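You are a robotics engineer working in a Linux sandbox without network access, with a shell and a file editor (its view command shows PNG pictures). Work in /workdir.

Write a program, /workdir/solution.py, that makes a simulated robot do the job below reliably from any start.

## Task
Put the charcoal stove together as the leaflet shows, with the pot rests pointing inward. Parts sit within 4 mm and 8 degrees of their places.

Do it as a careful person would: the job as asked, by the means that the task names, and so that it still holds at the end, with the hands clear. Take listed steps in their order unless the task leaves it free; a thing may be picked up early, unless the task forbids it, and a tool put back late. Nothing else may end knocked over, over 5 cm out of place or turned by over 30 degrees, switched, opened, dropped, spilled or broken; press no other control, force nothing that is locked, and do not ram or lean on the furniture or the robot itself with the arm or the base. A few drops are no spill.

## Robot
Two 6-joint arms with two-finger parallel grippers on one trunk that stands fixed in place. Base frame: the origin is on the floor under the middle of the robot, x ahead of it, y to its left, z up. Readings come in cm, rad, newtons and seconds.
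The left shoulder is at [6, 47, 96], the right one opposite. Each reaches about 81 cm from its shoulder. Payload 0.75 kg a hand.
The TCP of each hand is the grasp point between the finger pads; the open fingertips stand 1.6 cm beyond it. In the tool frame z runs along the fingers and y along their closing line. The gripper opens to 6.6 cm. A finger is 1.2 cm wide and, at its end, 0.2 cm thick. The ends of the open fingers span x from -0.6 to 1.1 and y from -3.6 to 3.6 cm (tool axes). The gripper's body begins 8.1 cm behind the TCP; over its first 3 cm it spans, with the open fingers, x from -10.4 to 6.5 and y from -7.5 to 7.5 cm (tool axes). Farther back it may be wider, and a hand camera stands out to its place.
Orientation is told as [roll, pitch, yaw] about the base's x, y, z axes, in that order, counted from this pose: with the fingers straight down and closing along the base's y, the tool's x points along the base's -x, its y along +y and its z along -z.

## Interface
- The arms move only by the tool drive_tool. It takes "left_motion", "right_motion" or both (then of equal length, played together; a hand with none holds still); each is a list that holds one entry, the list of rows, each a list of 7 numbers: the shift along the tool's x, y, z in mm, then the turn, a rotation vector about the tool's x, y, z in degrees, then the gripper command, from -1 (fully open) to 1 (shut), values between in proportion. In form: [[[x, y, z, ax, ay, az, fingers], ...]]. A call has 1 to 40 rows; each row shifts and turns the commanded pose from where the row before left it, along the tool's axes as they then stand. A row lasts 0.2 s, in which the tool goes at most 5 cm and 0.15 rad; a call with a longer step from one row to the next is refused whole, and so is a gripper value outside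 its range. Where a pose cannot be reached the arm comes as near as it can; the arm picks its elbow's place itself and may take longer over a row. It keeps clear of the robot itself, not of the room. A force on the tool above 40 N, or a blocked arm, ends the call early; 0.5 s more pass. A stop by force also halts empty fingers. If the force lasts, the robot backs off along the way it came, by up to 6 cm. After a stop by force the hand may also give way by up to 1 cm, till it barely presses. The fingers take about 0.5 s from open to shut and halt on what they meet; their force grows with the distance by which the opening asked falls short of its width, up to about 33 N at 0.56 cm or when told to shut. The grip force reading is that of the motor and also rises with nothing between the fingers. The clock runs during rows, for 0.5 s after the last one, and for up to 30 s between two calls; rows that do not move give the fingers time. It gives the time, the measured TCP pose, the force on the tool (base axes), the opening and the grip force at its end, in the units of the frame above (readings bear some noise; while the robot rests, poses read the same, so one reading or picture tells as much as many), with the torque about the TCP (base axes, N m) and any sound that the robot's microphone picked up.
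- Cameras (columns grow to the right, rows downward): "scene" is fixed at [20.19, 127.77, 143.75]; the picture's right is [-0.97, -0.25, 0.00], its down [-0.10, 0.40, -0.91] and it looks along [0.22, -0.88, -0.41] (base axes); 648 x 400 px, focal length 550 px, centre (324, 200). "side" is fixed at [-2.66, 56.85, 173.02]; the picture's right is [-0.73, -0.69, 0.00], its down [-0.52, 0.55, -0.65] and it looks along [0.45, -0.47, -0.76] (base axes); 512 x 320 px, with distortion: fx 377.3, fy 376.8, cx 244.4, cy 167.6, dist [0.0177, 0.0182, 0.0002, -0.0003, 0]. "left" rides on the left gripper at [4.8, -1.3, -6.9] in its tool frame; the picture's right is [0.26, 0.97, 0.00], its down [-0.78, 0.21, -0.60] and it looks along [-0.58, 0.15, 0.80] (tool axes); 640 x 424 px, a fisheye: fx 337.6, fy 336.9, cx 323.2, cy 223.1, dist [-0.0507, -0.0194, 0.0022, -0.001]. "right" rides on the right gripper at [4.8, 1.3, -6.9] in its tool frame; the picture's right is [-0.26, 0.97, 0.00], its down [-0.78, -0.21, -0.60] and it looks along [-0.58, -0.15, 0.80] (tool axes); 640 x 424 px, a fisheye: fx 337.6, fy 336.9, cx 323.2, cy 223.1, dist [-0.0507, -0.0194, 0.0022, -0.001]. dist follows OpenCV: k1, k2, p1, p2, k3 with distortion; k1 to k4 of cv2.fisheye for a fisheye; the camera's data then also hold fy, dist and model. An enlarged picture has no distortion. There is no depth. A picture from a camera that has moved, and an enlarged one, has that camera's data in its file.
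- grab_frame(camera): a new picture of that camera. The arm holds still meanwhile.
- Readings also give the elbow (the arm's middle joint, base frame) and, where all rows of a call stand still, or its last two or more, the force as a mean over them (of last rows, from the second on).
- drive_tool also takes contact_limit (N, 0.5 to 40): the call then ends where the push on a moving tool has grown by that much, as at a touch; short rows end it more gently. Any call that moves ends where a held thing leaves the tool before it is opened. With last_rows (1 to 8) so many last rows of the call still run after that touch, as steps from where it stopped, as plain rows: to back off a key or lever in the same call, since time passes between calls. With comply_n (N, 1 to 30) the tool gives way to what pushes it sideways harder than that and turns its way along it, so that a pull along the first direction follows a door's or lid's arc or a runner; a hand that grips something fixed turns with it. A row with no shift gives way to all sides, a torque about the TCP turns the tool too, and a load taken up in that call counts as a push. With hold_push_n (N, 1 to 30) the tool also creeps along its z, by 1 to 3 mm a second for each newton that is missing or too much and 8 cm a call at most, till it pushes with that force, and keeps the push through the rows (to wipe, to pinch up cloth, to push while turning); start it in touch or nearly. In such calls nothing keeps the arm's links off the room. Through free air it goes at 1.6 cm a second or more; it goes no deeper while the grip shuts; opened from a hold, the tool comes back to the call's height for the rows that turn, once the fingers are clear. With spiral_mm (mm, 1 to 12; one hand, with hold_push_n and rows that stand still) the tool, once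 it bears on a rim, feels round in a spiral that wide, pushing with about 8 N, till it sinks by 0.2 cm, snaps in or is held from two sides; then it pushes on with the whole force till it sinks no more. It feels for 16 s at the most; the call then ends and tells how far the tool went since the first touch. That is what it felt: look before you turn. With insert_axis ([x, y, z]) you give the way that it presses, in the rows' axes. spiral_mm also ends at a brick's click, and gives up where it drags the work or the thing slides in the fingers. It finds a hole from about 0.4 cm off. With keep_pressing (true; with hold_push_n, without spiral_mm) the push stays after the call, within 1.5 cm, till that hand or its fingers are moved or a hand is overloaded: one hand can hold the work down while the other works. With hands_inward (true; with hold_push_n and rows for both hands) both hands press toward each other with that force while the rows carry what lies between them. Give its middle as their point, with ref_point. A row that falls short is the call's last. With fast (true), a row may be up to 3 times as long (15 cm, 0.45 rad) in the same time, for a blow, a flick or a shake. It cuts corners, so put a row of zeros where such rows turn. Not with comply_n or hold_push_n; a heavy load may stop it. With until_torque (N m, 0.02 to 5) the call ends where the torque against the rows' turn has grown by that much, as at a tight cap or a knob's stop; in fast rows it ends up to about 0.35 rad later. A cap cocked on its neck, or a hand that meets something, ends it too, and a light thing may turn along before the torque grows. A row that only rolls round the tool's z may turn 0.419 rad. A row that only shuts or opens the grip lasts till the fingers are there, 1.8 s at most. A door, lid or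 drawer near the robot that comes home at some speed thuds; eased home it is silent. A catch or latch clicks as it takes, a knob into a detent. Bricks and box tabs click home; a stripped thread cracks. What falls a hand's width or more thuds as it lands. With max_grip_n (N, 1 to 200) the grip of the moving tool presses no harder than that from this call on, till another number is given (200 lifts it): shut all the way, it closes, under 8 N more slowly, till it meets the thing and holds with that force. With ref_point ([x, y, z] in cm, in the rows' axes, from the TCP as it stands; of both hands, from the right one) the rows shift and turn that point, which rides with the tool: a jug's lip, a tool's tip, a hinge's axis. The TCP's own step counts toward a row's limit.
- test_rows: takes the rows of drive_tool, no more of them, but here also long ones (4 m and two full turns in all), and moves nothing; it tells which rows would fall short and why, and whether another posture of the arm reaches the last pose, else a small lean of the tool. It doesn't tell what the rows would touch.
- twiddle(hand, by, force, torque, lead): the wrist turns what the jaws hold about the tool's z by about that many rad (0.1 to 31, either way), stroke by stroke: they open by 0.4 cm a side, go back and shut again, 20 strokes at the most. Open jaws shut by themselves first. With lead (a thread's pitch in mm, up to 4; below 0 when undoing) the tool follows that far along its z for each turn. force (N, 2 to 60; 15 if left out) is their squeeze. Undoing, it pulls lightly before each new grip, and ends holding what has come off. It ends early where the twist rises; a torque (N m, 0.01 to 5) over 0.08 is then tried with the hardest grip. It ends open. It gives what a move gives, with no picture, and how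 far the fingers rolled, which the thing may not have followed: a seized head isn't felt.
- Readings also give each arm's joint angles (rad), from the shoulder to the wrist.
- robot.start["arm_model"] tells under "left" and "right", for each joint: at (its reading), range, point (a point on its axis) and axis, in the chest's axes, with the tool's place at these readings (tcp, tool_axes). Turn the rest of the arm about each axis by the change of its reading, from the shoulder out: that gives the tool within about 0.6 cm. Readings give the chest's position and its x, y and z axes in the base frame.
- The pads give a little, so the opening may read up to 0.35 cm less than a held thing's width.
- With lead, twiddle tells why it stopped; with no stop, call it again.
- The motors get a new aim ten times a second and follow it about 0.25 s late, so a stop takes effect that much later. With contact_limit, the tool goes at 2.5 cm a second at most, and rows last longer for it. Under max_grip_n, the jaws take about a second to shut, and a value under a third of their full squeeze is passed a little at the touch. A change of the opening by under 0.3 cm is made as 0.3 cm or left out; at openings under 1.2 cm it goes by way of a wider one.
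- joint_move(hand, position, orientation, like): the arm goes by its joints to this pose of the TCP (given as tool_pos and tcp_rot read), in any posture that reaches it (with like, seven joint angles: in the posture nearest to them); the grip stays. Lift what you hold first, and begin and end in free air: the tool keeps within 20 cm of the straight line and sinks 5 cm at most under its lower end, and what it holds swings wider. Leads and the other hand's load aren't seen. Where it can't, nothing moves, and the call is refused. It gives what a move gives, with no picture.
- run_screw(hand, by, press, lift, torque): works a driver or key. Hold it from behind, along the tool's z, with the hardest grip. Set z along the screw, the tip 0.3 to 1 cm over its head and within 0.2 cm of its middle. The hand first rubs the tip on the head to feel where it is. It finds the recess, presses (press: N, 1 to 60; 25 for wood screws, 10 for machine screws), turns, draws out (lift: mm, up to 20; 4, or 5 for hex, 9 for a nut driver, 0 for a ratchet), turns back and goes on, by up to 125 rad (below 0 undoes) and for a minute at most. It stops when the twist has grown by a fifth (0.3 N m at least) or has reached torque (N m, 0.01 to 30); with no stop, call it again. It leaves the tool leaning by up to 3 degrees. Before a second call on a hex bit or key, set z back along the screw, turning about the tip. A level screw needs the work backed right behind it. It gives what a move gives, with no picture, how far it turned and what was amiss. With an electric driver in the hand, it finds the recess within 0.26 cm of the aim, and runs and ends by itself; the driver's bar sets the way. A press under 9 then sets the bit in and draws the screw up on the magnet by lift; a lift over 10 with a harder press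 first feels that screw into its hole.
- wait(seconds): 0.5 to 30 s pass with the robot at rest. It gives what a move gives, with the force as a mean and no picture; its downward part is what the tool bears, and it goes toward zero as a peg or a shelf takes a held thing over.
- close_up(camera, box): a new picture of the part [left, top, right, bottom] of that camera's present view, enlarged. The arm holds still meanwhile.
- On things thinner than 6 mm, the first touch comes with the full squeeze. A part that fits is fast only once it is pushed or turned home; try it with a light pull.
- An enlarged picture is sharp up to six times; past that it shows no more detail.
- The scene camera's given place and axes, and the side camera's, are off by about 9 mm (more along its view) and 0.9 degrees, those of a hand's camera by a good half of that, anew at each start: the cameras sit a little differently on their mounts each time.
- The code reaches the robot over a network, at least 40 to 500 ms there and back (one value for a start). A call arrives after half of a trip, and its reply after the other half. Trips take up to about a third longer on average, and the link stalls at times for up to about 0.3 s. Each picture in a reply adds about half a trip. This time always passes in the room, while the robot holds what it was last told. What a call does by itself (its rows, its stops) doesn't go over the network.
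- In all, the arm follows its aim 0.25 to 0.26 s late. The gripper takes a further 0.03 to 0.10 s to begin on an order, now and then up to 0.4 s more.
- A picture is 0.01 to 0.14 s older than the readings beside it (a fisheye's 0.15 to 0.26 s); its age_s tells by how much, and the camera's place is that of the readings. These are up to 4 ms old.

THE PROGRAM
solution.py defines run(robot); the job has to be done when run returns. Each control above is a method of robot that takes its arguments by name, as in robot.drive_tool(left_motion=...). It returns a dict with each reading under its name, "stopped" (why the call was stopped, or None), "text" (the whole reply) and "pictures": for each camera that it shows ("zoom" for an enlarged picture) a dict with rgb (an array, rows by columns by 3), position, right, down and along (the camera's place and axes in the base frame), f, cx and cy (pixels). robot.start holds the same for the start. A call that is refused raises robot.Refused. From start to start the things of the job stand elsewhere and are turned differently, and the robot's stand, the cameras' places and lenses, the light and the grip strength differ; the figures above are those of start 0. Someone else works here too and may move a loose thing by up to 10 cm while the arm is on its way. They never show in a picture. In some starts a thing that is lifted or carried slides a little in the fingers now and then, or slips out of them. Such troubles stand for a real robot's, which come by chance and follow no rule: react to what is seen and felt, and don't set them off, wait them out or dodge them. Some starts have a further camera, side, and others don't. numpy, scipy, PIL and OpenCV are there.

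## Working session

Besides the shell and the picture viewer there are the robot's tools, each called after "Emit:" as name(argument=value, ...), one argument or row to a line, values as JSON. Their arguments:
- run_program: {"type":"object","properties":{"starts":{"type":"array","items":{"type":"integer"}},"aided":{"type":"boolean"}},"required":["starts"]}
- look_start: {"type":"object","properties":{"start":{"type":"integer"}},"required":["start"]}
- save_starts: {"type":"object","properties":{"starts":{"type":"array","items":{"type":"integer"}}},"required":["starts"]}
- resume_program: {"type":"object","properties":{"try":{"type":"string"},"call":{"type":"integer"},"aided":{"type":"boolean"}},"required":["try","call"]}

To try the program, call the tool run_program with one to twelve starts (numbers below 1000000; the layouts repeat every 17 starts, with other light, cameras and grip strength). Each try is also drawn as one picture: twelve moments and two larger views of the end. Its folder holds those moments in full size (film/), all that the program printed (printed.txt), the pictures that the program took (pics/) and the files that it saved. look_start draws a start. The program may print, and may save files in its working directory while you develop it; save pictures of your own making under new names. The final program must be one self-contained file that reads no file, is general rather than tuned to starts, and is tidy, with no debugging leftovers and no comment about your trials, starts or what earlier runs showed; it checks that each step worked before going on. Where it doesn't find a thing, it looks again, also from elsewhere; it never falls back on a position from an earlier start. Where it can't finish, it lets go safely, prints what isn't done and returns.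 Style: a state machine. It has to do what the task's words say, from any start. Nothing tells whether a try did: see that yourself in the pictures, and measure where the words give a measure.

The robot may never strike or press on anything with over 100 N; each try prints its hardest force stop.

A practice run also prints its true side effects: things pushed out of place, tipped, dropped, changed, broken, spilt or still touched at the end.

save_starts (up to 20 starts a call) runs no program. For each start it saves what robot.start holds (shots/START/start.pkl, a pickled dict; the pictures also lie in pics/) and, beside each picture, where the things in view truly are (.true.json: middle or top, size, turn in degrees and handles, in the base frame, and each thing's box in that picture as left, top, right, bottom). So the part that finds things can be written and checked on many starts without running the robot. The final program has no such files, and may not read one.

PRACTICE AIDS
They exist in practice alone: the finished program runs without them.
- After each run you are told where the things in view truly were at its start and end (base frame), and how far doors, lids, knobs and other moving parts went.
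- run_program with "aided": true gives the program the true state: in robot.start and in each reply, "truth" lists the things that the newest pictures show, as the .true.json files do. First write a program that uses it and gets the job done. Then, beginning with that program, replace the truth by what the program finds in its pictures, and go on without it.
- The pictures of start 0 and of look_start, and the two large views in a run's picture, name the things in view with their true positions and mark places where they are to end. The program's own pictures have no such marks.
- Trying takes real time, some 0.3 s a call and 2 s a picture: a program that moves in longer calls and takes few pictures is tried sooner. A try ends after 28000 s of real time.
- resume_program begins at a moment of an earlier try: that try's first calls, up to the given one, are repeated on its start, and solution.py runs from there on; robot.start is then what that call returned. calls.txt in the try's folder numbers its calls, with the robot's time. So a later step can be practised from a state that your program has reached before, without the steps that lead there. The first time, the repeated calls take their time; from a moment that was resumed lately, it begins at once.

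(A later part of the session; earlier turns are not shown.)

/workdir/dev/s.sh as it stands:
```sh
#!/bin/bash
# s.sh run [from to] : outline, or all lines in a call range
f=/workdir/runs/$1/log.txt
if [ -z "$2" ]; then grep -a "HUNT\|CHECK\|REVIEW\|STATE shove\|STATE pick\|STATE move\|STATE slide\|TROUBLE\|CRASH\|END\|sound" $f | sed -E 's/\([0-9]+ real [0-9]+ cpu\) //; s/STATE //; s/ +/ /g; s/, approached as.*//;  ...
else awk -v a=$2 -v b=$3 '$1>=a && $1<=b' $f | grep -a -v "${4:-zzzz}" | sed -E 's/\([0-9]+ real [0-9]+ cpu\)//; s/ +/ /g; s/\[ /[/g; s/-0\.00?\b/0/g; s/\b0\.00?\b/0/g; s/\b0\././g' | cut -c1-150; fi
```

Emit:
run_program(
  starts=[53,42,19,33],
  aided=true,
)

```text
start 53: the program ran to its end; ended at 974 s after 606 calls; force stops 0; side effects: none; picture: runs/035_start53/film.png
truly, at the start (base frame, cm): ash pan middle [36.7, -26.6, 75.2], turned -77.0 degrees; air shutter middle [42.0, -40.0, 78.9], turned -90.0 degrees; cast grate middle [38.2, 13.1, 75.2], turned -49.0 degrees; clay lining middle [64.2, 14.3, 77.8], turned -88.0 degrees; clay lining middle [61.5, 34.3, 77.8], turned 72.0 degrees; clay lining middle [37.8, 36.0, 77.8], turned -1.0 degrees; pot rest middle [58.4, -29.0, 78.5], turned 0.0 degrees; pot rest middle [58.4, -35.0, 78.5], turned 0.0 degrees; pot rest middle [58.4, -41.0, 78.5], turned 0.0 degrees; stove body middle [58.5, -5.0, 81.3], turned -90.0 degrees
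truly, at the end (base frame, cm): ash pan middle [34.2, -3.1, 77.4], turned -133.0 degrees; air shutter middle [30.4, 0.3, 79.9], turned -133.0 degrees; cast grate middle [39.5, -8.2, 83.2], turned 47.0 degrees; clay lining middle [38.1, -14.6, 86.4], turned -103.0 degrees; clay lining middle [34.9, -3.7, 86.4], turned 136.0 degrees; clay lining middle [45.7, -6.2, 86.4], turned 19.0 degrees; pot rest middle [58.4, -29.0, 78.5], turned 0.0 degrees; pot rest middle [58.4, -35.0, 78.5], turned 0.0 degrees; pot rest middle [58.4, -41.0, 78.5], turned 0.0 degrees
Trouble: the lining isn't where it was
Trouble: the grip has missed
Trouble: the grip has missed
Trouble: the grip has missed
Trouble: the grip has missed
Trouble: the lining has left the fingers
Not fitted: pot rest, pot rest, pot rest

start 42: the program ran to its end; ended at 1142 s after 789 calls; force stops 0; side effects: none; picture: runs/035_start42/film.png
truly, at the start (base frame, cm): ash pan middle [63.6, -27.6, 75.2], turned -4.0 degrees; air shutter middle [37.0, -35.0, 78.9], turned -90.0 degrees; cast grate middle [30.2, 4.9, 75.2], turned 84.0 degrees; clay lining middle [67.1, 21.6, 77.8], turned -110.0 degrees; clay lining middle [62.9, 38.2, 77.8], turned -65.0 degrees; clay lining middle [35.6, 30.6, 77.8], turned 90.0 degrees; pot rest middle [53.4, -24.0, 78.5], turned 0.0 degrees; pot rest middle [53.4, -30.0, 78.5], turned 0.0 degrees; pot rest middle [53.4, -36.0, 78.5], turned 0.0 degrees; stove body middle [53.5, 0.0, 81.3], turned -90.0 degrees
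truly, at the end (base frame, cm): ash pan middle [30.6, -1.0, 77.4], turned -133.0 degrees; air shutter middle [26.9, 2.4, 79.9], turned 47.0 degrees; cast grate middle [36.0, -6.0, 83.2], turned 47.0 degrees; clay lining middle [41.7, -4.4, 86.4], turned 11.0 degrees; clay lining middle [34.4, -12.4, 86.4], turned -105.0 degrees; clay lining middle [31.4, -1.5, 86.4], turned 136.0 degrees; pot rest middle [53.4, -24.0, 78.5], turned 0.0 degrees; pot rest middle [53.4, -30.0, 78.5], turned 0.0 degrees; pot rest middle [53.4, -36.0, 78.5], turned 0.0 degrees
Trouble: stopped in row 1 (right hand): the held thing left the tool; the commanded pose is now the measured one
Trouble: stopped in row 6 (left hand): the held thing left the tool; the commanded pose is now the measured one
Trouble: the lining doesn't show in the fingers
Trouble: the grip has missed
Not fitted: lining, pot rest, pot rest, pot rest

start 19: the program ran to its end; ended at 637 s after 377 calls; force stops 0; side effects: none; picture: runs/035_start19/film.png
truly, at the start (base frame, cm): ash pan middle [36.7, -26.6, 75.2], turned -77.0 degrees; air shutter middle [42.0, -40.0, 78.9], turned -90.0 degrees; cast grate middle [38.2, 13.1, 75.2], turned -49.0 degrees; clay lining middle [64.2, 14.3, 77.8], turned -88.0 degrees; clay lining middle [61.5, 34.3, 77.8], turned 72.0 degrees; clay lining middle [37.8, 36.0, 77.8], turned -1.0 degrees; pot rest middle [58.4, -29.0, 78.5], turned 0.0 degrees; pot rest middle [58.4, -35.0, 78.5], turned 0.0 degrees; pot rest middle [58.4, -41.0, 78.5], turned 0.0 degrees; stove body middle [58.5, -5.0, 81.3], turned -90.0 degrees
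truly, at the end (base frame, cm): ash pan middle [34.3, -2.8, 77.4], turned -135.0 degrees; air shutter middle [30.7, 0.7, 79.9], turned -135.0 degrees; cast grate middle [39.2, -8.2, 83.2], turned 44.0 degrees; clay lining middle [37.5, -14.5, 86.4], turned -105.0 degrees; clay lining middle [34.8, -3.5, 86.4], turned 133.0 degrees; clay lining middle [45.6, -6.7, 86.4], turned 14.0 degrees; pot rest middle [58.4, -29.0, 78.5], turned 0.0 degrees; pot rest middle [58.4, -35.0, 78.5], turned 0.0 degrees; pot rest middle [58.4, -41.0, 78.5], turned 0.0 degrees
Not fitted: pot rest, pot rest, pot rest

start 33: the program ran to its end; ended at 769 s after 535 calls; force stops 0; side effects: none; picture: runs/035_start33/film.png
truly, at the start (base frame, cm): ash pan middle [38.5, -9.5, 75.2], turned 6.0 degrees; air shutter middle [42.0, -30.0, 78.9], turned -90.0 degrees; cast grate middle [35.8, 14.4, 75.2], turned 142.0 degrees; clay lining middle [67.8, 26.9, 77.8], turned -92.0 degrees; clay lining middle [60.0, 37.8, 77.8], turned -84.0 degrees; clay lining middle [46.6, 56.1, 77.8], turned 22.0 degrees; pot rest middle [58.4, -19.0, 78.5], turned 0.0 degrees; pot rest middle [58.4, -25.0, 78.5], turned 0.0 degrees; pot rest middle [58.4, -31.0, 78.5], turned 0.0 degrees; stove body middle [58.5, 5.0, 81.3], turned -90.0 degrees
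truly, at the end (base frame, cm): ash pan middle [33.1, -11.1, 77.4], turned -64.0 degrees; air shutter middle [28.6, -13.2, 79.9], turned -64.0 degrees; cast grate middle [39.7, -7.9, 83.2], turned 116.0 degrees; clay lining middle [33.8, -10.6, 86.4], turned -155.0 degrees; clay lining middle [45.3, -11.6, 86.4], turned -34.0 degrees; clay lining middle [40.2, -1.4, 86.4], turned 84.0 degrees; pot rest middle [58.4, -19.0, 78.5], turned 0.0 degrees; pot rest middle [58.4, -25.0, 78.5], turned 0.0 degrees; pot rest middle [58.4, -31.0, 78.5], turned 0.0 degrees
Not fitted: pot rest, pot rest, pot rest
```

```bash
cd /workdir && for s in 53 42 33; do echo == $s; grep -a "CHECK lin\|STATE centre\|STATE pick.* lining\|TROUBLE\|fingers \[('., 0.0" runs/035_start$s/log.txt | awk '/pick.*lining/{f=1} f' | sed -E 's/\([0-9]+ real [0-9]+ cpu\)//; s/STATE //; s/ +/ /g; s/ [0-9]+s / /; s/; the commanded.*//; s/ at \[.*\] tilt/ tilt/' | cut -c1-90; done
```

```text
== 53
199 pick lining left to body [-6. 0. 13.] cost 1.5 tilt 25 [ 9.4 -0.9 7.7]
203 TROUBLE the lining isn't where it was
214 pick lining left to body [-6. 0. 13.] cost 1.5 tilt 25 [ 9.4 -0.9 7.7]
253 CHECK lining None [-0.56 -0.05 0.04|-0.2 0.1 -5.6]
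253 centre_lining 
278 CHECK lining 1 [-0.07 -0.08 0.03|-0.2 0.1 -0.3]
278 pick lining left to body [ 3. 5. 13.] cost 5.8 tilt 62 [9.4 0.7 7.5]
327 CHECK lining 1 [-0.03 -0.07 0.09|-0.2 -0.0 -0.1]
327 CHECK lining None [-0.75 -0.17 0.09|0.5 0.1 -6.6]
327 centre_lining 
370 CHECK lining 1 [-0.09 -0.07 0.12|-0.2 -0.2 0.3]
370 CHECK lining None [-0.42 -0.38 0.11|2.7 10.6 -8.3]
370 pick lining right to body [ 3. -5. 13.] cost 11.4 tilt 52 [ 8.8 -3.4 7.6]
383 TROUBLE the grip has missed
390 CHECK lining None [-0.44 -0.40 0.10|2.8 10.4 -8.4]
390 pick lining left to body [ 3. 5. 13.] cost 12.3 tilt 59 [8.7 3.6 7.5]
399 TROUBLE the grip has missed
406 CHECK lining None [-0.45 -0.42 0.11|3.0 10.4 -8.7]
406 pick lining left to body [ 3. 5. 13.] cost 13.5 tilt 46 [8.4 4.4 7.6]
415 TROUBLE the grip has missed
422 CHECK lining None [-0.64 -0.42 0.20|3.1 10.1 -10.1]
422 pick lining right to body [ 3. -5. 13.] cost 16.6 tilt 67 [ 9.6 -0.8 8. ]
433 TROUBLE the grip has missed
440 CHECK lining None [-0.58 -0.32 0.24|3.8 10.0 -9.7]
440 pick lining left to body [ 3. 5. 13.] cost 18.6 tilt 60 [9.3 2.5 8. ]
451 TROUBLE the lining has left the fingers
463 CHECK lining None [-0.89 -0.11 0.14|0.2 0.3 -6.6]
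463 centre_lining 
503 CHECK lining 1 [-0.14 -0.09 0.15|-0.1 -0.2 -0.5]
503 CHECK lining 0 [0.19 0.15 0.07|0.3 0.1 3.1]
503 pick lining left to body [ 3. -5. 13.] cost 9.5 tilt 62 [ 8.2 -4.6 7.5]
554 CHECK lining 1 [-0.02 -0.13 0.15|-0.2 -0.0 -1.0]
554 CHECK lining None [0.14 0.25 0.11|0.1 -0.1 3.1]
554 CHECK lining None [-0.46 -0.02 0.02|0.1 0.2 -5.1]
554 centre_lining 
580 CHECK lining 1 [-0.00 -0.11 0.17|-0.1 -0.1 -1.0]
580 CHECK lining 0 [-0.01 0.08 0.04|0.2 -0.1 1.5]
580 CHECK lining None [-0.53 -0.06 0.04|0.3 0.3 -5.2]
580 centre_lining 
605 CHECK lining 1 [-0.02 -0.11 0.20|-0.2 -0.2 -0.9]
605 CHECK lining 0 [-0.00 0.07 0.08|0.5 -0.1 1.4]
605 CHECK lining 2 [0.08 0.06 0.03|-0.2 0.4 -0.6]
== 42
262 pick lining left to body [-6. 0. 13.] cost 1.7 tilt 25 [ 9.4 -0.9 7.7]
303 CHECK lining None [-0.68 -0.27 0.08|0.1 0.1 -8.7]
303 centre_lining 
350 CHECK lining None [-1.18 -0.26 0.16|-0.2 0.2 -11.0]
350 pick lining left to body [-6. 0. 13.] cost 3.2 tilt 21 [ 9.1 -2.6 7.7]
390 CHECK lining None [-0.55 -0.00 0.01|-0.1 -0.2 -5.5]
390 centre_lining 
415 CHECK lining 1 [-0.09 0.01 0.03|0.1 0.2 0.4]
415 pick lining left to body [ 3. -5. 13.] cost 7.2 tilt 62 [ 8.7 -3.6 7.5]
450 CHECK lining None [-0.55 -0.01 0.03|-0.2 0.2 -4.3]
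450 CHECK lining 1 [-0.05 -0.00 0.08|-0.2 0.1 -0.2]
450 centre_lining 
464 TROUBLE stopped in row 1 (right hand): the held thing left the tool
471 CHECK lining 2 [-0.20 0.09 0.03|-0.0 -0.1 0.4]
471 CHECK lining 1 [0.01 -0.04 0.09|-0.2 0.0 -0.3]
471 pick lining left to BENCH [59. 24. 4.] cost 13.0 tilt 36 [ 9.4 -1. 7.7]
501 pick lining left to body [ 3. 5. 13.] cost 4.9 tilt 49 [9.4 1.3 7.6]
518 TROUBLE stopped in row 6 (left hand): the held thing left the tool
529 pick lining left to BENCH [43. 30. 4.] cost 18.6 tilt 56 [ 6.2 -6.8 6.9]
549 pick lining left to body [ 3. 5. 13.] cost 5.5 tilt 49 [9.4 0.5 7.6]
598 CHECK lining 2 [-0.05 0.01 0.05|-0.2 -0.1 -1.0]
598 CHECK lining 1 [0.05 -0.04 0.11|-0.2 0.0 -0.6]
598 CHECK lining None [-0.49 0.05 0.05|0.3 0.1 -4.8]
598 centre_lining 
645 CHECK lining None [0.22 -0.25 0.10|-0.1 0.2 -3.1]
645 CHECK lining 1 [0.04 -0.07 0.12|0.0 -0.1 -0.7]
645 CHECK lining None [-0.36 -0.28 0.23|1.8 6.6 -8.3]
645 centre_lining 
690 CHECK lining 2 [-0.17 -0.11 0.05|-0.1 0.2 -0.8]
690 CHECK lining 1 [0.02 -0.07 0.18|-0.1 -0.1 -0.6]
690 CHECK lining None [-0.53 0.04 0.16|0.4 0.3 -4.5]
690 centre_lining 
719 TROUBLE the lining doesn't show in the fingers
740 CHECK lining None [0.19 -0.34 0.12|0.1 0.1 -2.7]
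740 CHECK lining 1 [-0.05 -0.06 0.22|0.0 -0.1 -0.2]
740 CHECK lining None [-0.44 -0.20 0.27|1.0 7.0 -7.0]
740 centre_lining 
772 CHECK lining 2 [-0.03 -0.04 0.04|-0.1 0.2 -0.5]
772 CHECK lining 1 [-0.09 -0.05 0.23|-0.1 -0.0 -0.6]
772 CHECK lining None [-0.56 0.00 0.14|0.4 0.2 -4.4]
772 centre_lining 
781 TROUBLE the grip has missed
788 CHECK lining 0 [-0.58 -0.02 0.10|-0.0 0.2 -4.8]
== 33
237 pick lining left to body [ 3. 5. 13.] cost 2.1 tilt 21 [9.5 0.4 7.7]
276 CHECK lining 0 [-0.20 0.06 0.02|0.1 0.4 -1.1]
276 pick lining left to body [-6. 0. 13.] cost 2.7 tilt 36 [ 8.9 -3.1 7.7]
323 CHECK lining None [-0.53 0.02 0.02|0.3 -0.0 -4.4]
323 CHECK lining 0 [-0.11 0.04 0.02|0.1 0.4 -2.1]
323 centre_lining 
347 CHECK lining 1 [-0.02 -0.01 0.04|0.0 0.1 0.9]
347 CHECK lining 0 [-0.07 -0.01 0.05|-0.1 0.5 -2.0]
347 pick lining left to BENCH [40. 18. 4.] cost 21.5 tilt 25 [9.4 0.9 7.7]
371 pick lining left to BENCH [40. 18. 4.] cost 19.9 tilt 21 [ 9.5 -0.4 7.7]
394 pick lining right to body [ 3. -5. 13.] cost 12.5 tilt 36 [ 8.6 -3.7 7.4]
436 CHECK lining 1 [0.07 -0.08 0.08|0.0 0.0 0.0]
436 CHECK lining None [-0.56 0.04 0.03|0.1 0.2 -4.7]
436 CHECK lining 0 [-0.04 0.01 0.09|0.0 0.4 -2.2]
436 centre_lining 
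479 CHECK lining None [0.23 -0.13 0.09|0.1 0.2 -1.2]
479 CHECK lining None [-0.42 -0.12 0.19|1.8 5.3 -7.0]
479 CHECK lining 0 [-0.04 0.03 0.12|-0.2 0.2 -2.1]
479 centre_lining 
506 CHECK lining 1 [-0.06 -0.17 0.04|0.0 0.1 -1.3]
506 CHECK lining None [-0.51 -0.04 0.21|0.5 1.3 -5.6]
506 CHECK lining 0 [0.03 0.05 0.12|-0.2 0.2 -2.0]
506 centre_lining 
534 CHECK lining 1 [0.03 -0.20 0.06|0.1 0.1 -1.3]
534 CHECK lining 2 [0.18 0.01 0.04|0.1 -0.0 -0.2]
534 CHECK lining 0 [-0.07 0.05 0.14|-0.2 0.2 -2.0]
```

```bash
cd /workdir; dev/s.sh 035_start42 308 334 "body\|move" | cut -c1-120 | head -34; echo; dev/s.sh 035_start53 333 352 "body\|move" | cut -c1-120 | head -24; sed -n '/    def shove/,/^$/p' src/70_plan.py
```

```text
309 472s see l lining True [.78] [-.14 .03 .09|.1 .1 0] 
309 472s off beside .22 short -.18
311 473s see l lining True [.81] [.12 .02 -.08|0 0 -.1] 
311 473s off beside .27 short .12
313 475s see l lining True [.82] [.01 -.01 .01|0 0 0] 
313 475s off beside .17 short .06
315 476s see l lining True [.83] [.01 -.01 .01|0 0 0] 
315 476s off beside .14 short .06
317 477s see l lining True [.8] [.01 0 .02|0 0 0] 
317 477s off beside .13 short -.13
318 479s fingers [('l', 0, 1.79, 22.8)]
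320 480s see l lining True [.74] [.19 .34 .04|0 .6 -3.2] grip[1.05 .09 .46|.3 -15.6 -1.8]
320 480s off beside .54 short .39
322 482s see l lining True [.75] [.01 -.04 -.02|-.2 .1 -.6] grip[1.00 .11 .48|.5 -15.6 -1.2]
322 482s off beside .53 short .37
324 483s see l lining True [.72] [.01 .02 -.01|-.2 .1 -.2] grip[1.02 .13 .49|.7 -15.7 -.9]
324 483s off beside .51 short .34
326 484s see l lining True [.73] [0 .02 -.01|-.2 .2 0] grip[1.05 .14 .50|.9 -16.0 -.8]
326 484s off beside .55 short .30
328 486s see l lining True [.73] [0 0 -.01|-.3 .2 -.1] grip[1.06 .14 .51|1.0 -16.2 -.6]
328 486s off beside .56 short .31
330 487s see l lining True [.74] [-.01 -.01 0|-.2 .2 -.1] grip[1.07 .15 .52|1.2 -16.4 -.5]
330 487s off beside .57 short .28
332 488s see l lining True [.72] [-.01 .01 -.01|-.3 .3 0] grip[1.09 .15 .53|1.5 -16.7 -.5]
332 488s off beside .54 short .25
334 490s see l lining True [.74] [-.01 -.01 -.01|-.4 .3 -.1] grip[1.10 .16 .54|1.8 -17.1 -.3]
334 490s off beside .57 short .26

334 490s see r lining True [.81] [-.01 .01 0|0 0 0] 
334 490s off beside .05 short .04
335 492s fingers [('r', 0, 1.8, 19.9)]
337 493s see r lining True [.8] [.11 .09 .04|0 .6 -1.9] grip[.99 -.01 1.54|-.8 -103.0 -8.7]
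337 493s off beside .70 short .12
339 495s see r lining True [.8] [.01 .04 -.01|0 .3 -.6] grip[1.00 .02 1.57|-.4 -102.8 -8.1]
339 495s off beside .47 short .17
341 497s see r lining True [.78 .84] [.02 .03 -.01|-.1 .2 -.7] grip[1.01 .05 1.58|-.1 -102.7 -7.4]
341 497s off beside .43 short .20
343 498s see r lining True [.79] [.01 .01 -.01|-.2 .2 -.5] grip[1.00 .07 1.59|.1 -102.7 -6.8]
343 498s off beside .43 short .20
345 500s see r lining True [.77 .83] [.01 .01 -.01|-.3 .2 -.5] grip[1.00 .09 1.60|.4 -102.8 -6.2]
345 500s off beside .43 short .19
347 501s see r lining True [.78] [.01 0 -.01|-.2 .2 -.4] grip[.99 .11 1.60|.7 -102.9 -5.7]
347 501s off beside .45 short .18
349 503s see r lining True [.78] [.01 0 -.01|-.2 .1 -.4] grip[.99 .13 1.61|.9 -102.9 -5.3]
349 503s off beside .45 short .19
351 504s see r lining True [.78] [.01 0 -.01|-.2 .1 -.4] grip[.99 .15 1.61|1.1 -103.0 -4.8]
351 504s off beside .46 short .19
    def shove(self, thing):
        """A plan for the fingertips to push a thing toward open bench, where it can be grasped."""
        world, plans, balls = self.world, [], hand_balls(LEAST_PLAY)
        obstacles, points = placed(world.known(thing)), apply(thing.pose, thing.kind.points)
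        top = points[points[:, 2] > points[:, 2].max() - 0.5].mean(0) - 0.5 * Z
        taken, bench = KDTree(footprint(obstacles)), KDTree(world.on_bench[:, :2])
        for push, back in itertools.product(turn("z", np.arange(0, 360, 20))[:, :3, 0], (2.2, 4)):
            moves = np.array([shift(*length * push) for length in (back + 6, 5, 2, 0)])
            room = gaps(moves, np.pad(points, ((0, 0), (0, 1))), obstacles).min(1)
            if room.min() < min(room[-1] - 0.2, 0.5) or room[:-1].min() < 0.2:
                continue
            end = (top + 6 * push)[:2]
            tools = shift(*top - back * push) @ leanings(0, 20, 40, 55) @ shift(-0.35, 0, -1.6)
            drawback = (np.maximum(*(crowding(T, balls, placed([thing])) for T in (tools, tools @ STAND_OFF)))
                        + 1.5 * (bench.query(end)[0] - min(taken.query(end)[0], 10)))
            for hand in world.hands:
                cost = drawback + self.effort(hand, moves[None], tools, np.zeros(len(tools)), obstacles)[0]
                plans.append(Plan(cost.min(), thing, hand, inv(thing.pose) @ tools[cost.argmin()], 0, world.bench,
                                  inv(world.bench.pose) @ moves[:1] @ thing.pose))
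        return min((plan for plan in plans if np.isfinite(plan.cost)), key=lambda plan: plan.cost, default=None)
```

```bash
cd /workdir && ls && ls dev src bak && cat dev/build.sh && wc -l src/*
```

```text
__pycache__
bak
dev
pics
runs
shots
solution.py
src
start0
bak:
final_028.py
final_031.py
final_034.py
src_01001711.tgz
src_01010053.tgz
src_01010211.tgz
src_01010636.tgz
src_01011213.tgz
src_01022944.tgz
src_01024123.tgz
src_01025954.tgz
src_01030413.tgz
src_01051724.tgz
src_01061726.tgz
src_01070301.tgz
src_01074517.tgz
src_01083144.tgz
src_01083619.tgz
src_01090121.tgz
src_01092602.tgz
src_01101514.tgz
src_01110708.tgz
src_01114614.tgz
src_01122815.tgz
src_01123517.tgz
src_01130530.tgz
src_026
src_31235859.tgz

dev:
a_bias.py
a_err.py
a_err2.py
a_find.py
a_seat.py
a_stiff.py
a_vis.py
a_vis2.py
b_body.py
b_pan.py
b_parts.py
b_rest.py
b_shut.py
body1.pkl
body2.pkl
build.sh
bundle.py
closeups.py
cmp.py
d.sh
d_hunt.py
d_mask.py
d_set.py
drops.pkl
ed.py
ends.py
ends.txt
err.pkl
f_body.py
f_body3.py
f_finger.py
f_parts.py
fingers.pkl
g_hold.py
g_joint.py
g_moved.py
g_phantom.py
g_play.py
g_self.py
geom_old.py
h_lib.py
hunts.pkl
judge.py
kin0.py
l_rel.py
lib.py
m_edge.py
m_ortho.py
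mfit.py
mont.py
mount4.pkl
mv.py
p_brim.py
p_drop.py
p_plan.py
p_st.py
p_top.py
pp.py
py
r_lin.py
r_pivot.py
s.sh
show.py
slides.py
surveys.pkl
t.py
v1.py
v2.py
v3.py
v4.py
v5.py
wrap.py
x_body.py
x_close.py
x_collect.py
x_drop.py
x_few.py
x_fine.py
x_inward.py
x_lenient.py
x_pan.py
x_refit.py
x_slip.py

src:
10_geom.py
20_shapes.py
30_vision.py
40_arm.py
50_kinds.py
60_world.py
65_hunt.py
70_plan.py
75_station.py
80_moves.py
90_job.py
#!/bin/bash
# usage: [LIMIT=s] [STOP=expr] [RESUME="('011_start0',55)"] dev/build.sh [final]
cd /workdir; tar czf bak/src_$(date +%d%H%M%S).tgz src; cat src/*.py > solution.py
if [ "$1" != final ]; then cat dev/wrap.py $EXTRA >> solution.py; echo "LIMIT=${LIMIT:-2400}; STOP=\"${STOP}\"; RESUME=${RESUME:-None}" >> solution.py; fi
python3 -m py_compile solution.py && wc -l solution.py
   229 src/10_geom.py
    97 src/20_shapes.py
   235 src/30_vision.py
   197 src/40_arm.py
   203 src/50_kinds.py
   448 src/60_world.py
   159 src/65_hunt.py
   270 src/70_plan.py
    72 src/75_station.py
   247 src/80_moves.py
   296 src/90_job.py
  2453 total
```

```bash
cd /workdir && cat src/90_job.py
```

```text
# ---------------------------------------------------------------- the job

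class Job(Worker):
    """A state machine: each state is a method that gives the next one, or None at the end."""
    SURVEY = [(21, 40, 110, 0), (24, 14, 110, 8), (41, 30, 108, 0), (44, 46, 108, 0)]
    AIMS = [(0, 0), (-0.15, 0), (0.15, 0), (0, 0.2), (0, -0.2), (-0.35, 0), (0.35, 0)]
    MOST_STEPS, MOST_TROUBLES, MOST_FITTINGS = 250, 24, 4

    def __init__(self, robot):
        super().__init__(robot)
        self.mishaps = Trouble, robot.Refused
        self.plan = self.way_back = self.body_way = self.trouble = None
        self.troubles, self.tried_grasps, self.body_placed, self.reviewed = 0, [], False, False

    def run(self):
        state = self.survey
        for _ in range(self.MOST_STEPS):
            try:
                state = state()
            except self.mishaps as trouble:
                print("Trouble:", trouble)
                self.trouble, self.troubles = trouble, self.troubles + 1
                state = self.recover if self.troubles < self.MOST_TROUBLES else None
            if state is None:
                break
        self.finish()

    def survey(self):
        """Looks over the bench with both hands, and then at each thing closely."""
        world, views = self.world, []
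        for x, y, z, lean in self.SURVEY:
            self.rig.move({arm: arm.joints(fingers_down(x, -y * arm.sign, z, lean)) for arm in self.rig.arms})
            for hand in world.hands:
                if not hand.calibrated:
                    world.calibrate(hand)
                view = world.view(hand)
                views.append((hand, hand.arm.q, view))
                for thing in world.known():
                    world.measure(hand, view, thing)
                for thing in world.things:
                    if thing.lost:
                        worth, match, local = world.find(hand, view, thing, world.SEARCHED)
                        if worth > SURE + 0.04:
                            world.settle(hand, thing, match, local)
        self.rig.move({hand.arm: self.home(hand) for hand in world.hands})
        for thing in world.known():
            self.confirm(thing, thing.middle)
        for thing in world.things:
            thing.doubtful = thing.lost and not self.search(thing)
            if thing.lost and thing.kind not in LEAFLET:
                raise Trouble("the %s can't be found" % thing.kind.name)
        for rack in RACKS:
            world.unpack(*world.all(rack))
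        world.chart(views)
        return self.check

    def choose(self):
        """Works out what comes next in the leaflet's order, and what has to make room for it first."""
        world = self.world
        kind = next((kind for kind in LEAFLET if world.free_seats(kind)), None)
        if kind is None:
            return None if self.reviewed else self.review
        if kind is PAN and any(pan.parent is world.body and in_mouth(pan) for pan in world.all(PAN)):
            return self.slide_pan
        if kind is LINING and any(map(in_bay, world.loose(LINING))):
            return self.centre_lining
        if not self.body_placed and self.body_way is None:
            self.body_way = way_to_station(self.planner, FROM_ABOVE)
            self.body_placed = self.body_way is None
        body_path = [] if self.body_placed else [(BODY, T) for T in self.body_way]
        mouth_path = [(part, world.body.pose @ part.seats[seat] @ T) for part in (PAN, SHUTTER)
                      for seat in world.free_seats(part) for T in part.way]
        held = list(filter(None, map(world.held, world.hands)))
        blocking = [thing for thing in in_the_way(world, mouth_path or body_path) if thing.kind in FROM_ABOVE]
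        if body_path and not (mouth_path or held or blocking):
            return self.move_body
        urgent = held + [thing for thing in world.loose(kind) if thing.parent is world.body] + blocking
        strays = [thing for thing in world.loose(kind) if thing.strayed]
        for things in filter(None, [urgent[:1]] if urgent else [strays[:1], world.loose(kind)]):
            keep_clear, station = [], None
            if things[0].kind in FROM_ABOVE and mouth_path + body_path or held and held[0].setbacks > 1:
                keep_clear, station = mouth_path + body_path, self.body_way[-1] if body_path else world.body.pose
            self.plan = self.planner.next_carry(things, keep_clear, station, self.tried_grasps)
            if self.plan:
                break
        if held:
            self.plan = self.plan or self.way_back
            return self.put
        awkward = (urgent + strays + world.loose(kind))[0]
        if self.plan is None and seat_of(awkward, NEAR) is not None:
            awkward.fittings, awkward.doubtful = self.MOST_FITTINGS, True
            return self.check
        if self.plan is None or awkward is self.plan.thing and awkward.strayed and awkward.setbacks > 2:
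            shove = self.planner.shove(awkward)
            if shove:
                self.plan = shove
                return self.shove
        return self.plan and self.pick

    def shove(self):
        """Pushes a thing that can't be grasped where it lies a little way along."""
        thing, hand, grasp = self.plan.thing, self.plan.hand, self.plan.grasp
        self.go_home(self.world.other(hand))
        stroke = (self.plan.base.pose @ self.plan.way[0] - thing.pose)[:2, 3]
        self.reach_for(hand, thing, grasp, 0)
        thing.hand_to(self.world.bench)
        thing.local, thing.setbacks = shift(*stroke / 2) @ thing.local, 0
        thing.lost = thing.doubtful = True
        self.glide({hand: shift(*stroke) @ hand.pose}, 4, False)
        self.glide({hand: shift(*-unit(stroke)) @ hand.pose @ STAND_OFF})
        return self.check

    def pick(self):
        """Takes the planned thing up."""
        thing, hand, grasp = self.plan.thing, self.plan.hand, self.plan.grasp
        self.reviewed = False
        self.go_home(self.world.other(hand))
        self.reach_for(hand, thing, grasp, self.plan.width)
        way = np.array([self.planner.way_out(thing), thing.pose])
        self.way_back = dataclasses.replace(self.plan, base=thing.parent, way=inv(thing.parent.pose) @ way)
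        self.take(hand, thing, grasp, self.plan.width)
        hand.arm.load = thing.kind.weight
        self.lead(hand, thing, way[0])
        self.watch(hand, thing, self.world.bench)
        return self.put

    def put(self):
        """Carries the held thing to its seat, or to its place on the bench, and lets it go there."""
        thing, hand, base, way = self.plan.thing, self.plan.hand, self.plan.base, self.plan.way
        self.go_home(self.world.other(hand))
        self.travel(hand, hand.joints(base.pose @ way[0] @ inv(thing.local)))
        self.watch(hand, thing, base)
        for T in way[1:-2]:
            self.lead(hand, thing, base.pose @ T)
            self.watch(hand, thing, base)
        if base is self.world.bench:
            self.feed(hand, thing, base, shift(z=0.9) @ way[-1], way[-1])
        elif not any(self.insert(hand, thing, base, way, *offset) for offset in self.AIMS):
            raise Trouble("the %s doesn't go in" % thing.kind.name)
        thing.hand_to(base)
        if base is self.world.body and self.plan is not self.way_back:
            self.world.doubt_fitted([thing.kind])
            thing.put(base, shift(z=-thing.kind.way[-1][2, 3]) @ way[-1], thing.kind.play)
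            thing.fittings += 1
        else:
            thing.put(base, way[-1], thing.leeway())
        thing.doubtful = True
        self.let_go([hand])
        return self.check

    def take_in_place(self, part, hold):
        """Grips a part that lies near its seat by one of these grasps, and gives the hand."""
        world, part.fittings, self.reviewed = self.world, part.fittings + 1, False
        way = np.array([part.local, nearest_seat(part)[1]])
        costs = hold.weakness + hold.blindness + repeat_cost(hold.grasps, self.tried_grasps) + [
            self.planner.effort(hand, world.body.pose @ way[None], hold.grasps, hold.widths,
                                placed(world.known(part)))[0] for hand in world.hands]
        if np.isinf(costs.min()):
            raise Trouble("the %s is out of reach" % hold.name)
        hand, grasp = (some[k] for some, k in zip((world.hands, hold.grasps), divmod(costs.argmin(), costs.shape[1])))
        self.tried_grasps.append(grasp)
        self.go_home(world.other(hand))
        self.reach_for(hand, part, grasp, hold.widths[0])
        self.take(hand, part, grasp, hold.widths[0])
        return hand

    def slide_pan(self):
        """Slides the pan, which lies in the mouth, to its stop by the knob."""
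        body, seat = self.world.body, shift(0.15, 0, 0.1) @ PAN.seats[0]
        pan, = self.world.all(PAN)
        hand = self.take_in_place(pan, KNOB)
        try:
            self.feed(hand, pan, body, shift(min((inv(body.pose) @ pan.pose - seat)[0, 3], -1.6)) @ seat, seat)
        finally:
            pan.hand_to(body)
            pan.put(body, shift(min((pan.local - PAN.seats[0])[0, 3], 0)) @ PAN.seats[0], PAN.play)
            pan.doubtful = True
        self.let_go([hand])
        return self.check

    def centre_lining(self):
        """Lifts a lining that stands a little off its place by a hair, and sets it right."""
        body, lining = self.world.body, next(filter(in_bay, self.world.loose(LINING)))
        seat, lining.doubtful = nearest_seat(lining)[1], True
        hand = self.take_in_place(lining, BRIM)
        try:
            self.insert(hand, lining, body, seat @ BRIM.way, 0, 0)
        finally:
            lining.put(body, seat, LINING.play)
            self.world.doubt_fitted([LINING])
        self.let_go([hand])
        return self.check

    def check(self):
        """Makes sure where each doubtful thing is, and whether it sits in a seat."""
        for thing in self.world.things:
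            if thing.doubtful:
                if thing.lost or not self.inspect(thing):
                    stood = not thing.lost and thing.parent is self.world.bench and tilt_of(thing.pose) < 5
                    thing.lost = True
                    if not ((stood or thing.kind is BODY) and self.search(thing)
                            or thing.kind is not BODY and self.hunt(thing)):
                        print("The %s can't be found." % thing.kind.name)
                        return None
                past_mending = self.world.locked(thing) or thing.fittings >= self.MOST_FITTINGS
                thing.seat, thing.doubtful = seat_of(thing, NEAR if past_mending else None), False
        return self.choose

    def move_body(self):
        """Carries the body by both handles to where the arms reach into it."""
        world, body, hands = self.world, self.world.body, self.world.hands
        holds = handle_holds(self.planner, self.body_way)[1]
        for hand in hands:
            self.go_home(hand)
        for hand in hands:
            self.reach_for(hand, body, holds[hand], BODY.widths[0])
        self.grip(hands, BODY.widths[0])
        start, station, hover = body.pose, self.body_way[-1], shift(z=0.9)
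        holds = {hand: inv(start) @ hand.pose for hand in hands}
        self.body_way, body.doubtful = None, True
        try:
            for T, share, free in ([(hover @ start, 0.5, True)]
                                   + [(hover @ blend(start, station, t), 0.5, False) for t in np.linspace(0, 1, 6)]
                                   + [(station, 0, False)]):
                for hand in hands:
                    hand.arm.load = share * BODY.weight
                self.glide({hand: T @ holds[hand] for hand in hands}, 4, free)
        finally:
            T = blend(*(hand.pose @ inv(holds[hand]) for hand in hands), 0.5)
            body.put(world.bench, shift(*T[:2, 3]) @ turn("z", yaw_of(T)), body.leeway())
        self.let_go(hands)
        body.doubtful = not self.inspect(body)
        self.body_placed = (not body.doubtful and norm((body.pose - station)[:3, 3]) < 1.5
                            and angle_between(body.pose, station) < 6)
        return self.check

    def review(self):
        """Looks at every part once more, from above and at the mouth."""
        world, eyes = self.world, []
        parts = world.doubt_fitted(LEAFLET)
        for point in ((0, 0, 14), (0, 0, 14), (-13, 0, 6)):
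            hand = self.aim(apply(world.body.pose, point), 24, eyes, parts)
            for thing, seen in zip(parts, self.keep_in_sight(hand, [world.body] + parts)[1:]):
                thing.doubtful = thing.doubtful and not seen or seat_of(thing) is None
        self.reviewed = True
        return self.check

    def recover(self):
        """Gets the hands free after a trouble, and doubts what it may have changed."""
        world, empty = self.world, []
        if world.on_bench is None:
            return self.survey
        if isinstance(self.trouble, Missing):
            self.trouble.thing.doubtful = True
        elif self.plan:
            self.tried_grasps.append(self.plan.grasp)
            self.plan.thing.setbacks += 1
        for hand in world.hands:
            thing = world.held(hand)
            if thing and hand.arm.opening < 0.15:
                thing.hand_to(world.bench)
                thing.lost = thing.doubtful = True
                hand.arm.load = 0.0
            if not world.held(hand) and (hand.arm.asked_opening == 0 or self.beside(hand)):
                empty.append(hand)
                for thing in self.beside(hand):
                    thing.doubtful = thing.parent not in world.hands and thing.kind in [BODY] + LEAFLET
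        if world.body.doubtful:
            self.body_way, self.body_placed = None, False
        if empty:
            self.let_go(empty)
        for hand in filter(world.held, world.hands):
            self.lead(hand, world.held(hand), self.planner.way_out(world.held(hand)))
        return self.check

    def finish(self):
        """Puts back what is still held, takes the hands away and tells what is left undone."""
        world = self.world
        with contextlib.suppress(*self.mishaps):
            if any(map(world.held, world.hands)):
                self.plan = self.way_back
                self.put()
        for hand in world.hands:
            with contextlib.suppress(*self.mishaps):
                if self.beside(hand):
                    self.let_go([hand])
                self.go_home(hand)
        undone = [kind.name for kind in LEAFLET for seat in range(len(kind.seats))
                  if all(seat_of(thing, ALLOWED) != seat for thing in world.all(kind))]
        print("Not fitted: " + ", ".join(undone) if undone else "The stove is put together.")


def run(robot):
    Job(robot).run()
```

```bash
cd /workdir && cat src/80_moves.py
```

```text
# ---------------------------------------------------------------- moves

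def fingers_down(x, y, z, lean=0):
    return shift(x, y, z) @ turn("y", 180 - lean)


def off_course(T, wanted, points, direction):
    """How far points at the pose T are beside their wanted places, and how far short of them along a direction."""
    errors = apply(wanted, points) - apply(T, points)
    short = errors @ direction
    return norm(errors - short[:, None] * direction, axis=1).max(), short.mean()


class Worker:
    """The moves that the job is made of, each guided by the hands' cameras."""

    def __init__(self, robot):
        self.rig = Rig(robot)
        self.world = World(robot, self.rig.arms)
        self.planner = Planner(self.world)

    def home(self, hand):
        return hand.arm.joints(fingers_down(21, -46 * hand.arm.sign, 109))

    def go_home(self, hand):
        if abs(self.home(hand) - hand.arm.q).max() > 0.1:
            self.travel(hand, self.home(hand))

    def travel(self, hand, q):
        self.rig.move({hand.arm: self.planner.route(hand, within_range(q))})

    def glide(self, targets, speed=6.0, free=True):
        """Takes hands to poses along straight lines."""
        routes = {}
        for hand, T in targets.items():
            q = hand.joints(np.array([blend(hand.pose, T, t) for t in np.linspace(0, 1, 9)]))
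            routes[hand.arm] = within_range(np.unwrap(np.r_[[hand.arm.q], q[1:]], axis=0)[1:])
        self.rig.move(routes, speed, free)

    def keep_in_sight(self, hand, things):
        """Looks; a thing that should show and doesn't is lost. Tells of each whether it was in sight."""
        seen = self.world.look(hand, things)
        for thing, there in zip(things, seen):
            if there is False and thing.parent is not hand:
                raise Missing(thing)
        return seen

    def aim(self, point, distance, eyes, things=()):
        """Turns a free hand's camera on a point of some things, away from its earlier places, and adds to those."""
        free = [hand for hand in self.world.hands if not self.world.held(hand)]
        hand, q = self.planner.viewpoint(free, point, distance, things, eyes)
        self.go_home(self.world.other(hand))
        self.travel(hand, q)
        if hand.arm.asked_opening < FULLY_OPEN:
            self.rig.set_fingers({hand.arm: FULLY_OPEN})
        eyes.append(hand.camera.pose[:3, 3])
        return hand

    def glance(self, hand, view, but):
        """Checks the things on the bench that a picture shows from near by."""
        for thing in self.world.known(but):
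            if thing.parent is not self.world.body and norm(thing.middle - hand.camera.pose[:3, 3]) < 45:
                if self.world.measure(hand, view, thing) is False and thing.kind in LEAFLET:
                    thing.doubtful = thing.parent not in self.world.hands

    def inspect(self, thing):
        """Tells whether a thing is about where it is believed to be, from up to three places."""
        world, eyes, seen, expected = self.world, [], False, thing.local
        for _ in range(3):
            hand = self.aim(apply(thing.pose, thing.kind.focus), 16 + thing.kind.radius, eyes, [thing])
            view = world.view(hand)
            if thing.parent is world.body and world.measure(hand, view, world.body) is False:
                raise Missing(world.body)
            seen |= bool(world.measure(hand, view, thing))
            self.glance(hand, view, thing)
            if seen and (thing.parent is not world.body or sits_at(thing, expected)):
                break
        return seen

    def confirm(self, thing, point):
        """Takes a close look at a point and makes sure that the thing stands there."""
        world, eyes = self.world, []
        spots = world.SEARCHED[norm((world.SEARCHED - point)[:, :2], axis=1) < 8]
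        for _ in range(2):
            hand = self.aim(point, 19 + thing.kind.radius, eyes, [thing])
            worth, match, local = world.find(hand, world.view(hand), thing, spots)
            if worth > SURE:
                world.settle(hand, thing, match, local)
                return True
        thing.lost = True
        return False

    def haunts(self, thing):
        """The points round which to look for a thing, beginning where it was last."""
        last = np.r_[thing.middle[:2], self.world.bench.local[2, 3] + 3]
        grid = [np.r_[x, y, last[2]] for x in (36, 56) for y in (-42, -20, 15, 42)]
        return [last] + sorted(grid, key=lambda point: norm(point - last))

    def search(self, thing):
        """Looks for a lost thing that stands upright on the bench."""
        world, eyes = self.world, []
        for point in self.haunts(thing):
            hand = self.aim(point, 32, eyes)
            worth, _, local = world.find(hand, world.view(hand), thing, world.SEARCHED)
            if worth > 0.48 and self.confirm(thing, apply(world.bench.pose @ local, thing.kind.middle)):
                return True
        return False

    def sights(self, thing, point, distance, eyes):
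        """Looks at a point from two more places."""
        for _ in range(2):
            hand = self.aim(point, distance, eyes)
            view = self.world.view(hand)
            self.glance(hand, view, thing)
            yield Sight(self.world, hand, view, thing)

    def close_in(self, thing, T, sights, least):
        """Tells whether close looks bear out, with some least merit, that a lost part lies about at a pose."""
        eyes = []
        with contextlib.suppress(OutOfSight):
            for _ in range(3):
                middle = apply(T, thing.kind.middle)
                sights = sights[-2:] + list(self.sights(thing, middle, 15 + thing.kind.radius, eyes))
                worth, merits, T = Hunt(self.world, thing, sights, middle, 6).finds()[0]
                if merits[-2:].min() > least - 0.14 and np.sort(merits)[1:].mean() > least:
                    self.world.regain(thing, T)
                if not thing.lost or worth < Hunt.LIKELY:
                    break
        return not thing.lost

    def hunt(self, thing):
        """Looks for a lost part that may lie anyhow and on anything; in the end again where it was last."""
        (last, *others), eyes = self.haunts(thing), []
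        for point, least in [(last, 0.72)] * 2 + [(point, 0.72) for point in others] + [(last, 0.62)]:
            sights = list(self.sights(thing, point, 32, eyes if point is last else []))
            for worth, _, T in Hunt(self.world, thing, sights, point, 18).finds()[:2]:
                if worth > Hunt.PROMISING and self.close_in(thing, T, sights, least):
                    return True
        return False

    def reach_for(self, hand, thing, grasp, width):
        """Brings the open fingers round a thing."""
        obstacles, tips = placed(self.world.known()), np.array([[0.35, 1, 1.6], [0.35, -1, 1.6]])
        opening = min((width + play for play in (2.4, 1.7, LEAST_PLAY)), key=lambda opening: crowding(
            thing.pose @ grasp, hand_balls(round(opening, 1)), obstacles, self.world.headroom) - 0.1 * opening)
        self.rig.set_fingers({hand.arm: opening})
        self.travel(hand, hand.joints(thing.pose @ grasp @ STAND_OFF))
        self.keep_in_sight(hand, [thing])
        for back, tolerance in ((2.4, 0.25), (0, 0.14)):
            for _ in range(5):
                self.glide({hand: thing.pose @ grasp @ shift(z=-back)})
                self.keep_in_sight(hand, [thing])
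                beside, short = off_course(hand.pose, thing.pose @ grasp @ shift(z=-back), tips, hand.pose[:3, 2])
                if beside < tolerance and abs(short) < 0.2 + back / 3:
                    break
            if max(beside, abs(short) - back / 3) > 0.5:
                raise Trouble("the fingers don't get round the " + thing.kind.name)

    def grip(self, hands, width):
        self.rig.set_fingers({hand.arm: 0 for hand in hands})
        if not all(max(width - 0.55, EMPTY) < hand.arm.opening < width + 0.5 for hand in hands):
            raise Trouble("the grip has missed")

    def take(self, hand, thing, grasp, width):
        """Shuts the fingers on a thing, which centres and squares it between them."""
        self.grip([hand], width)
        thing.hand_to(hand)
        thing.setbacks = 0
        thing.local = to_pose(to_step(thing.local @ grasp) * (1, 0, 1, 0, 1, 0)) @ inv(grasp)
        thing.loosen(0.3 * thing.leeway())

    def lead(self, hand, thing, T, **how):
        """Takes a held thing to a pose."""
        self.glide({hand: T @ inv(thing.local)}, **how)

    def watch(self, hand, thing, base):
        """Sees how a held thing lies in the fingers, and where it is before the body or the parts in that."""
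        world, view = self.world, self.world.view(hand)
        thing.loosen(0.003 * thing.leeway())
        if hand.arm.opening < EMPTY:
            raise Trouble("the %s has left the fingers" % thing.kind.name)
        if not world.measure(hand, view, thing):
            thing.loosen(3 * thing.leeway())
            unseen = world.measure(hand, view, thing) is False and not world.find_swung(hand, view, thing)
            if unseen and base is world.body:
                raise Trouble("the %s doesn't show in the fingers" % thing.kind.name)
        seen = world.measure(hand, view, base) if isinstance(base, Thing) else True
        if seen is False:
            raise Missing(base)
        for part in world.known():
            if seen is None and part.parent is base:
                world.measure(hand, view, part)

    def steer(self, hand, thing, base, T, along, beyond=0.0, free=True):
        """Takes a held thing to a pose in the frame base, or some cm beyond; tells how far off its front end is."""
        self.lead(hand, thing, base.pose @ shift(*beyond * along) @ T, speed=4, free=free)
        self.watch(hand, thing, base)
        depth = apply(T, thing.kind.points) @ along
        return off_course(inv(base.pose) @ thing.pose, T, thing.kind.points[depth > depth.max() - 1], along)

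    def insert(self, hand, thing, base, way, farther, aside):
        """Lines a held thing up before its place and feeds it in; tells whether it got there.

        Its aim is off by some cm, farther from the camera and aside, to make up for what the pictures get wrong.
        """
        entry, end = way[-2:]
        along = unit((end - entry)[:3, 3])
        sight = apply(entry, thing.kind.middle) - (inv(base.pose) @ hand.camera.pose)[:3, 3]
        across = unit(np.cross(along, sight))
        entry = shift(*farther * np.cross(across, along) + aside * across) @ entry
        self.steer(hand, thing, base, entry, along, -0.6)
        for _ in range(8):
            beside, short = self.steer(hand, thing, base, entry, along)
            if beside < thing.kind.tolerance and abs(short) < 0.3:
                break
        fed = self.feed(hand, thing, base, entry, end)
        if not fed:
            thing.loosen(0.3 * thing.leeway())
        return fed

    def feed(self, hand, thing, base, entry, end):
        """Leads a held thing on step by step with little force; tells whether it got there without jamming."""
        travel = (end - entry)[:3, 3]
        for done in np.linspace(min(1.0 / norm(travel), 1), 1, int(np.ceil(norm(travel) / 2.2 + 0.55))):
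            push = 0.0
            for _ in range(3):
                beside, short = self.steer(hand, thing, base, blend(entry, end, done), unit(travel), push, False)
                if push + short > 0.85 or short < 0.2 and beside < 0.2 + 2 * thing.kind.tolerance:
                    break
                push = np.clip(push + short, 0, 1 - short)
            if short > 0.4:
                return False
        return beside < 0.35 + thing.kind.tolerance

    def let_go(self, hands):
        """Opens the fingers a little and draws them off."""
        self.rig.set_fingers({hand.arm: hand.arm.opening + LEAST_PLAY for hand in hands})
        for hand in hands:
            hand.arm.load = 0.0
        self.glide({hand: hand.pose @ STAND_OFF for hand in hands})

    def beside(self, hand):
        """The things that a hand may be touching."""
        balls = hand_balls(round(hand.arm.opening, 1))
        return [thing for thing in self.world.known() if gaps(hand.pose, balls, placed([thing])).min() < 1.5]
```

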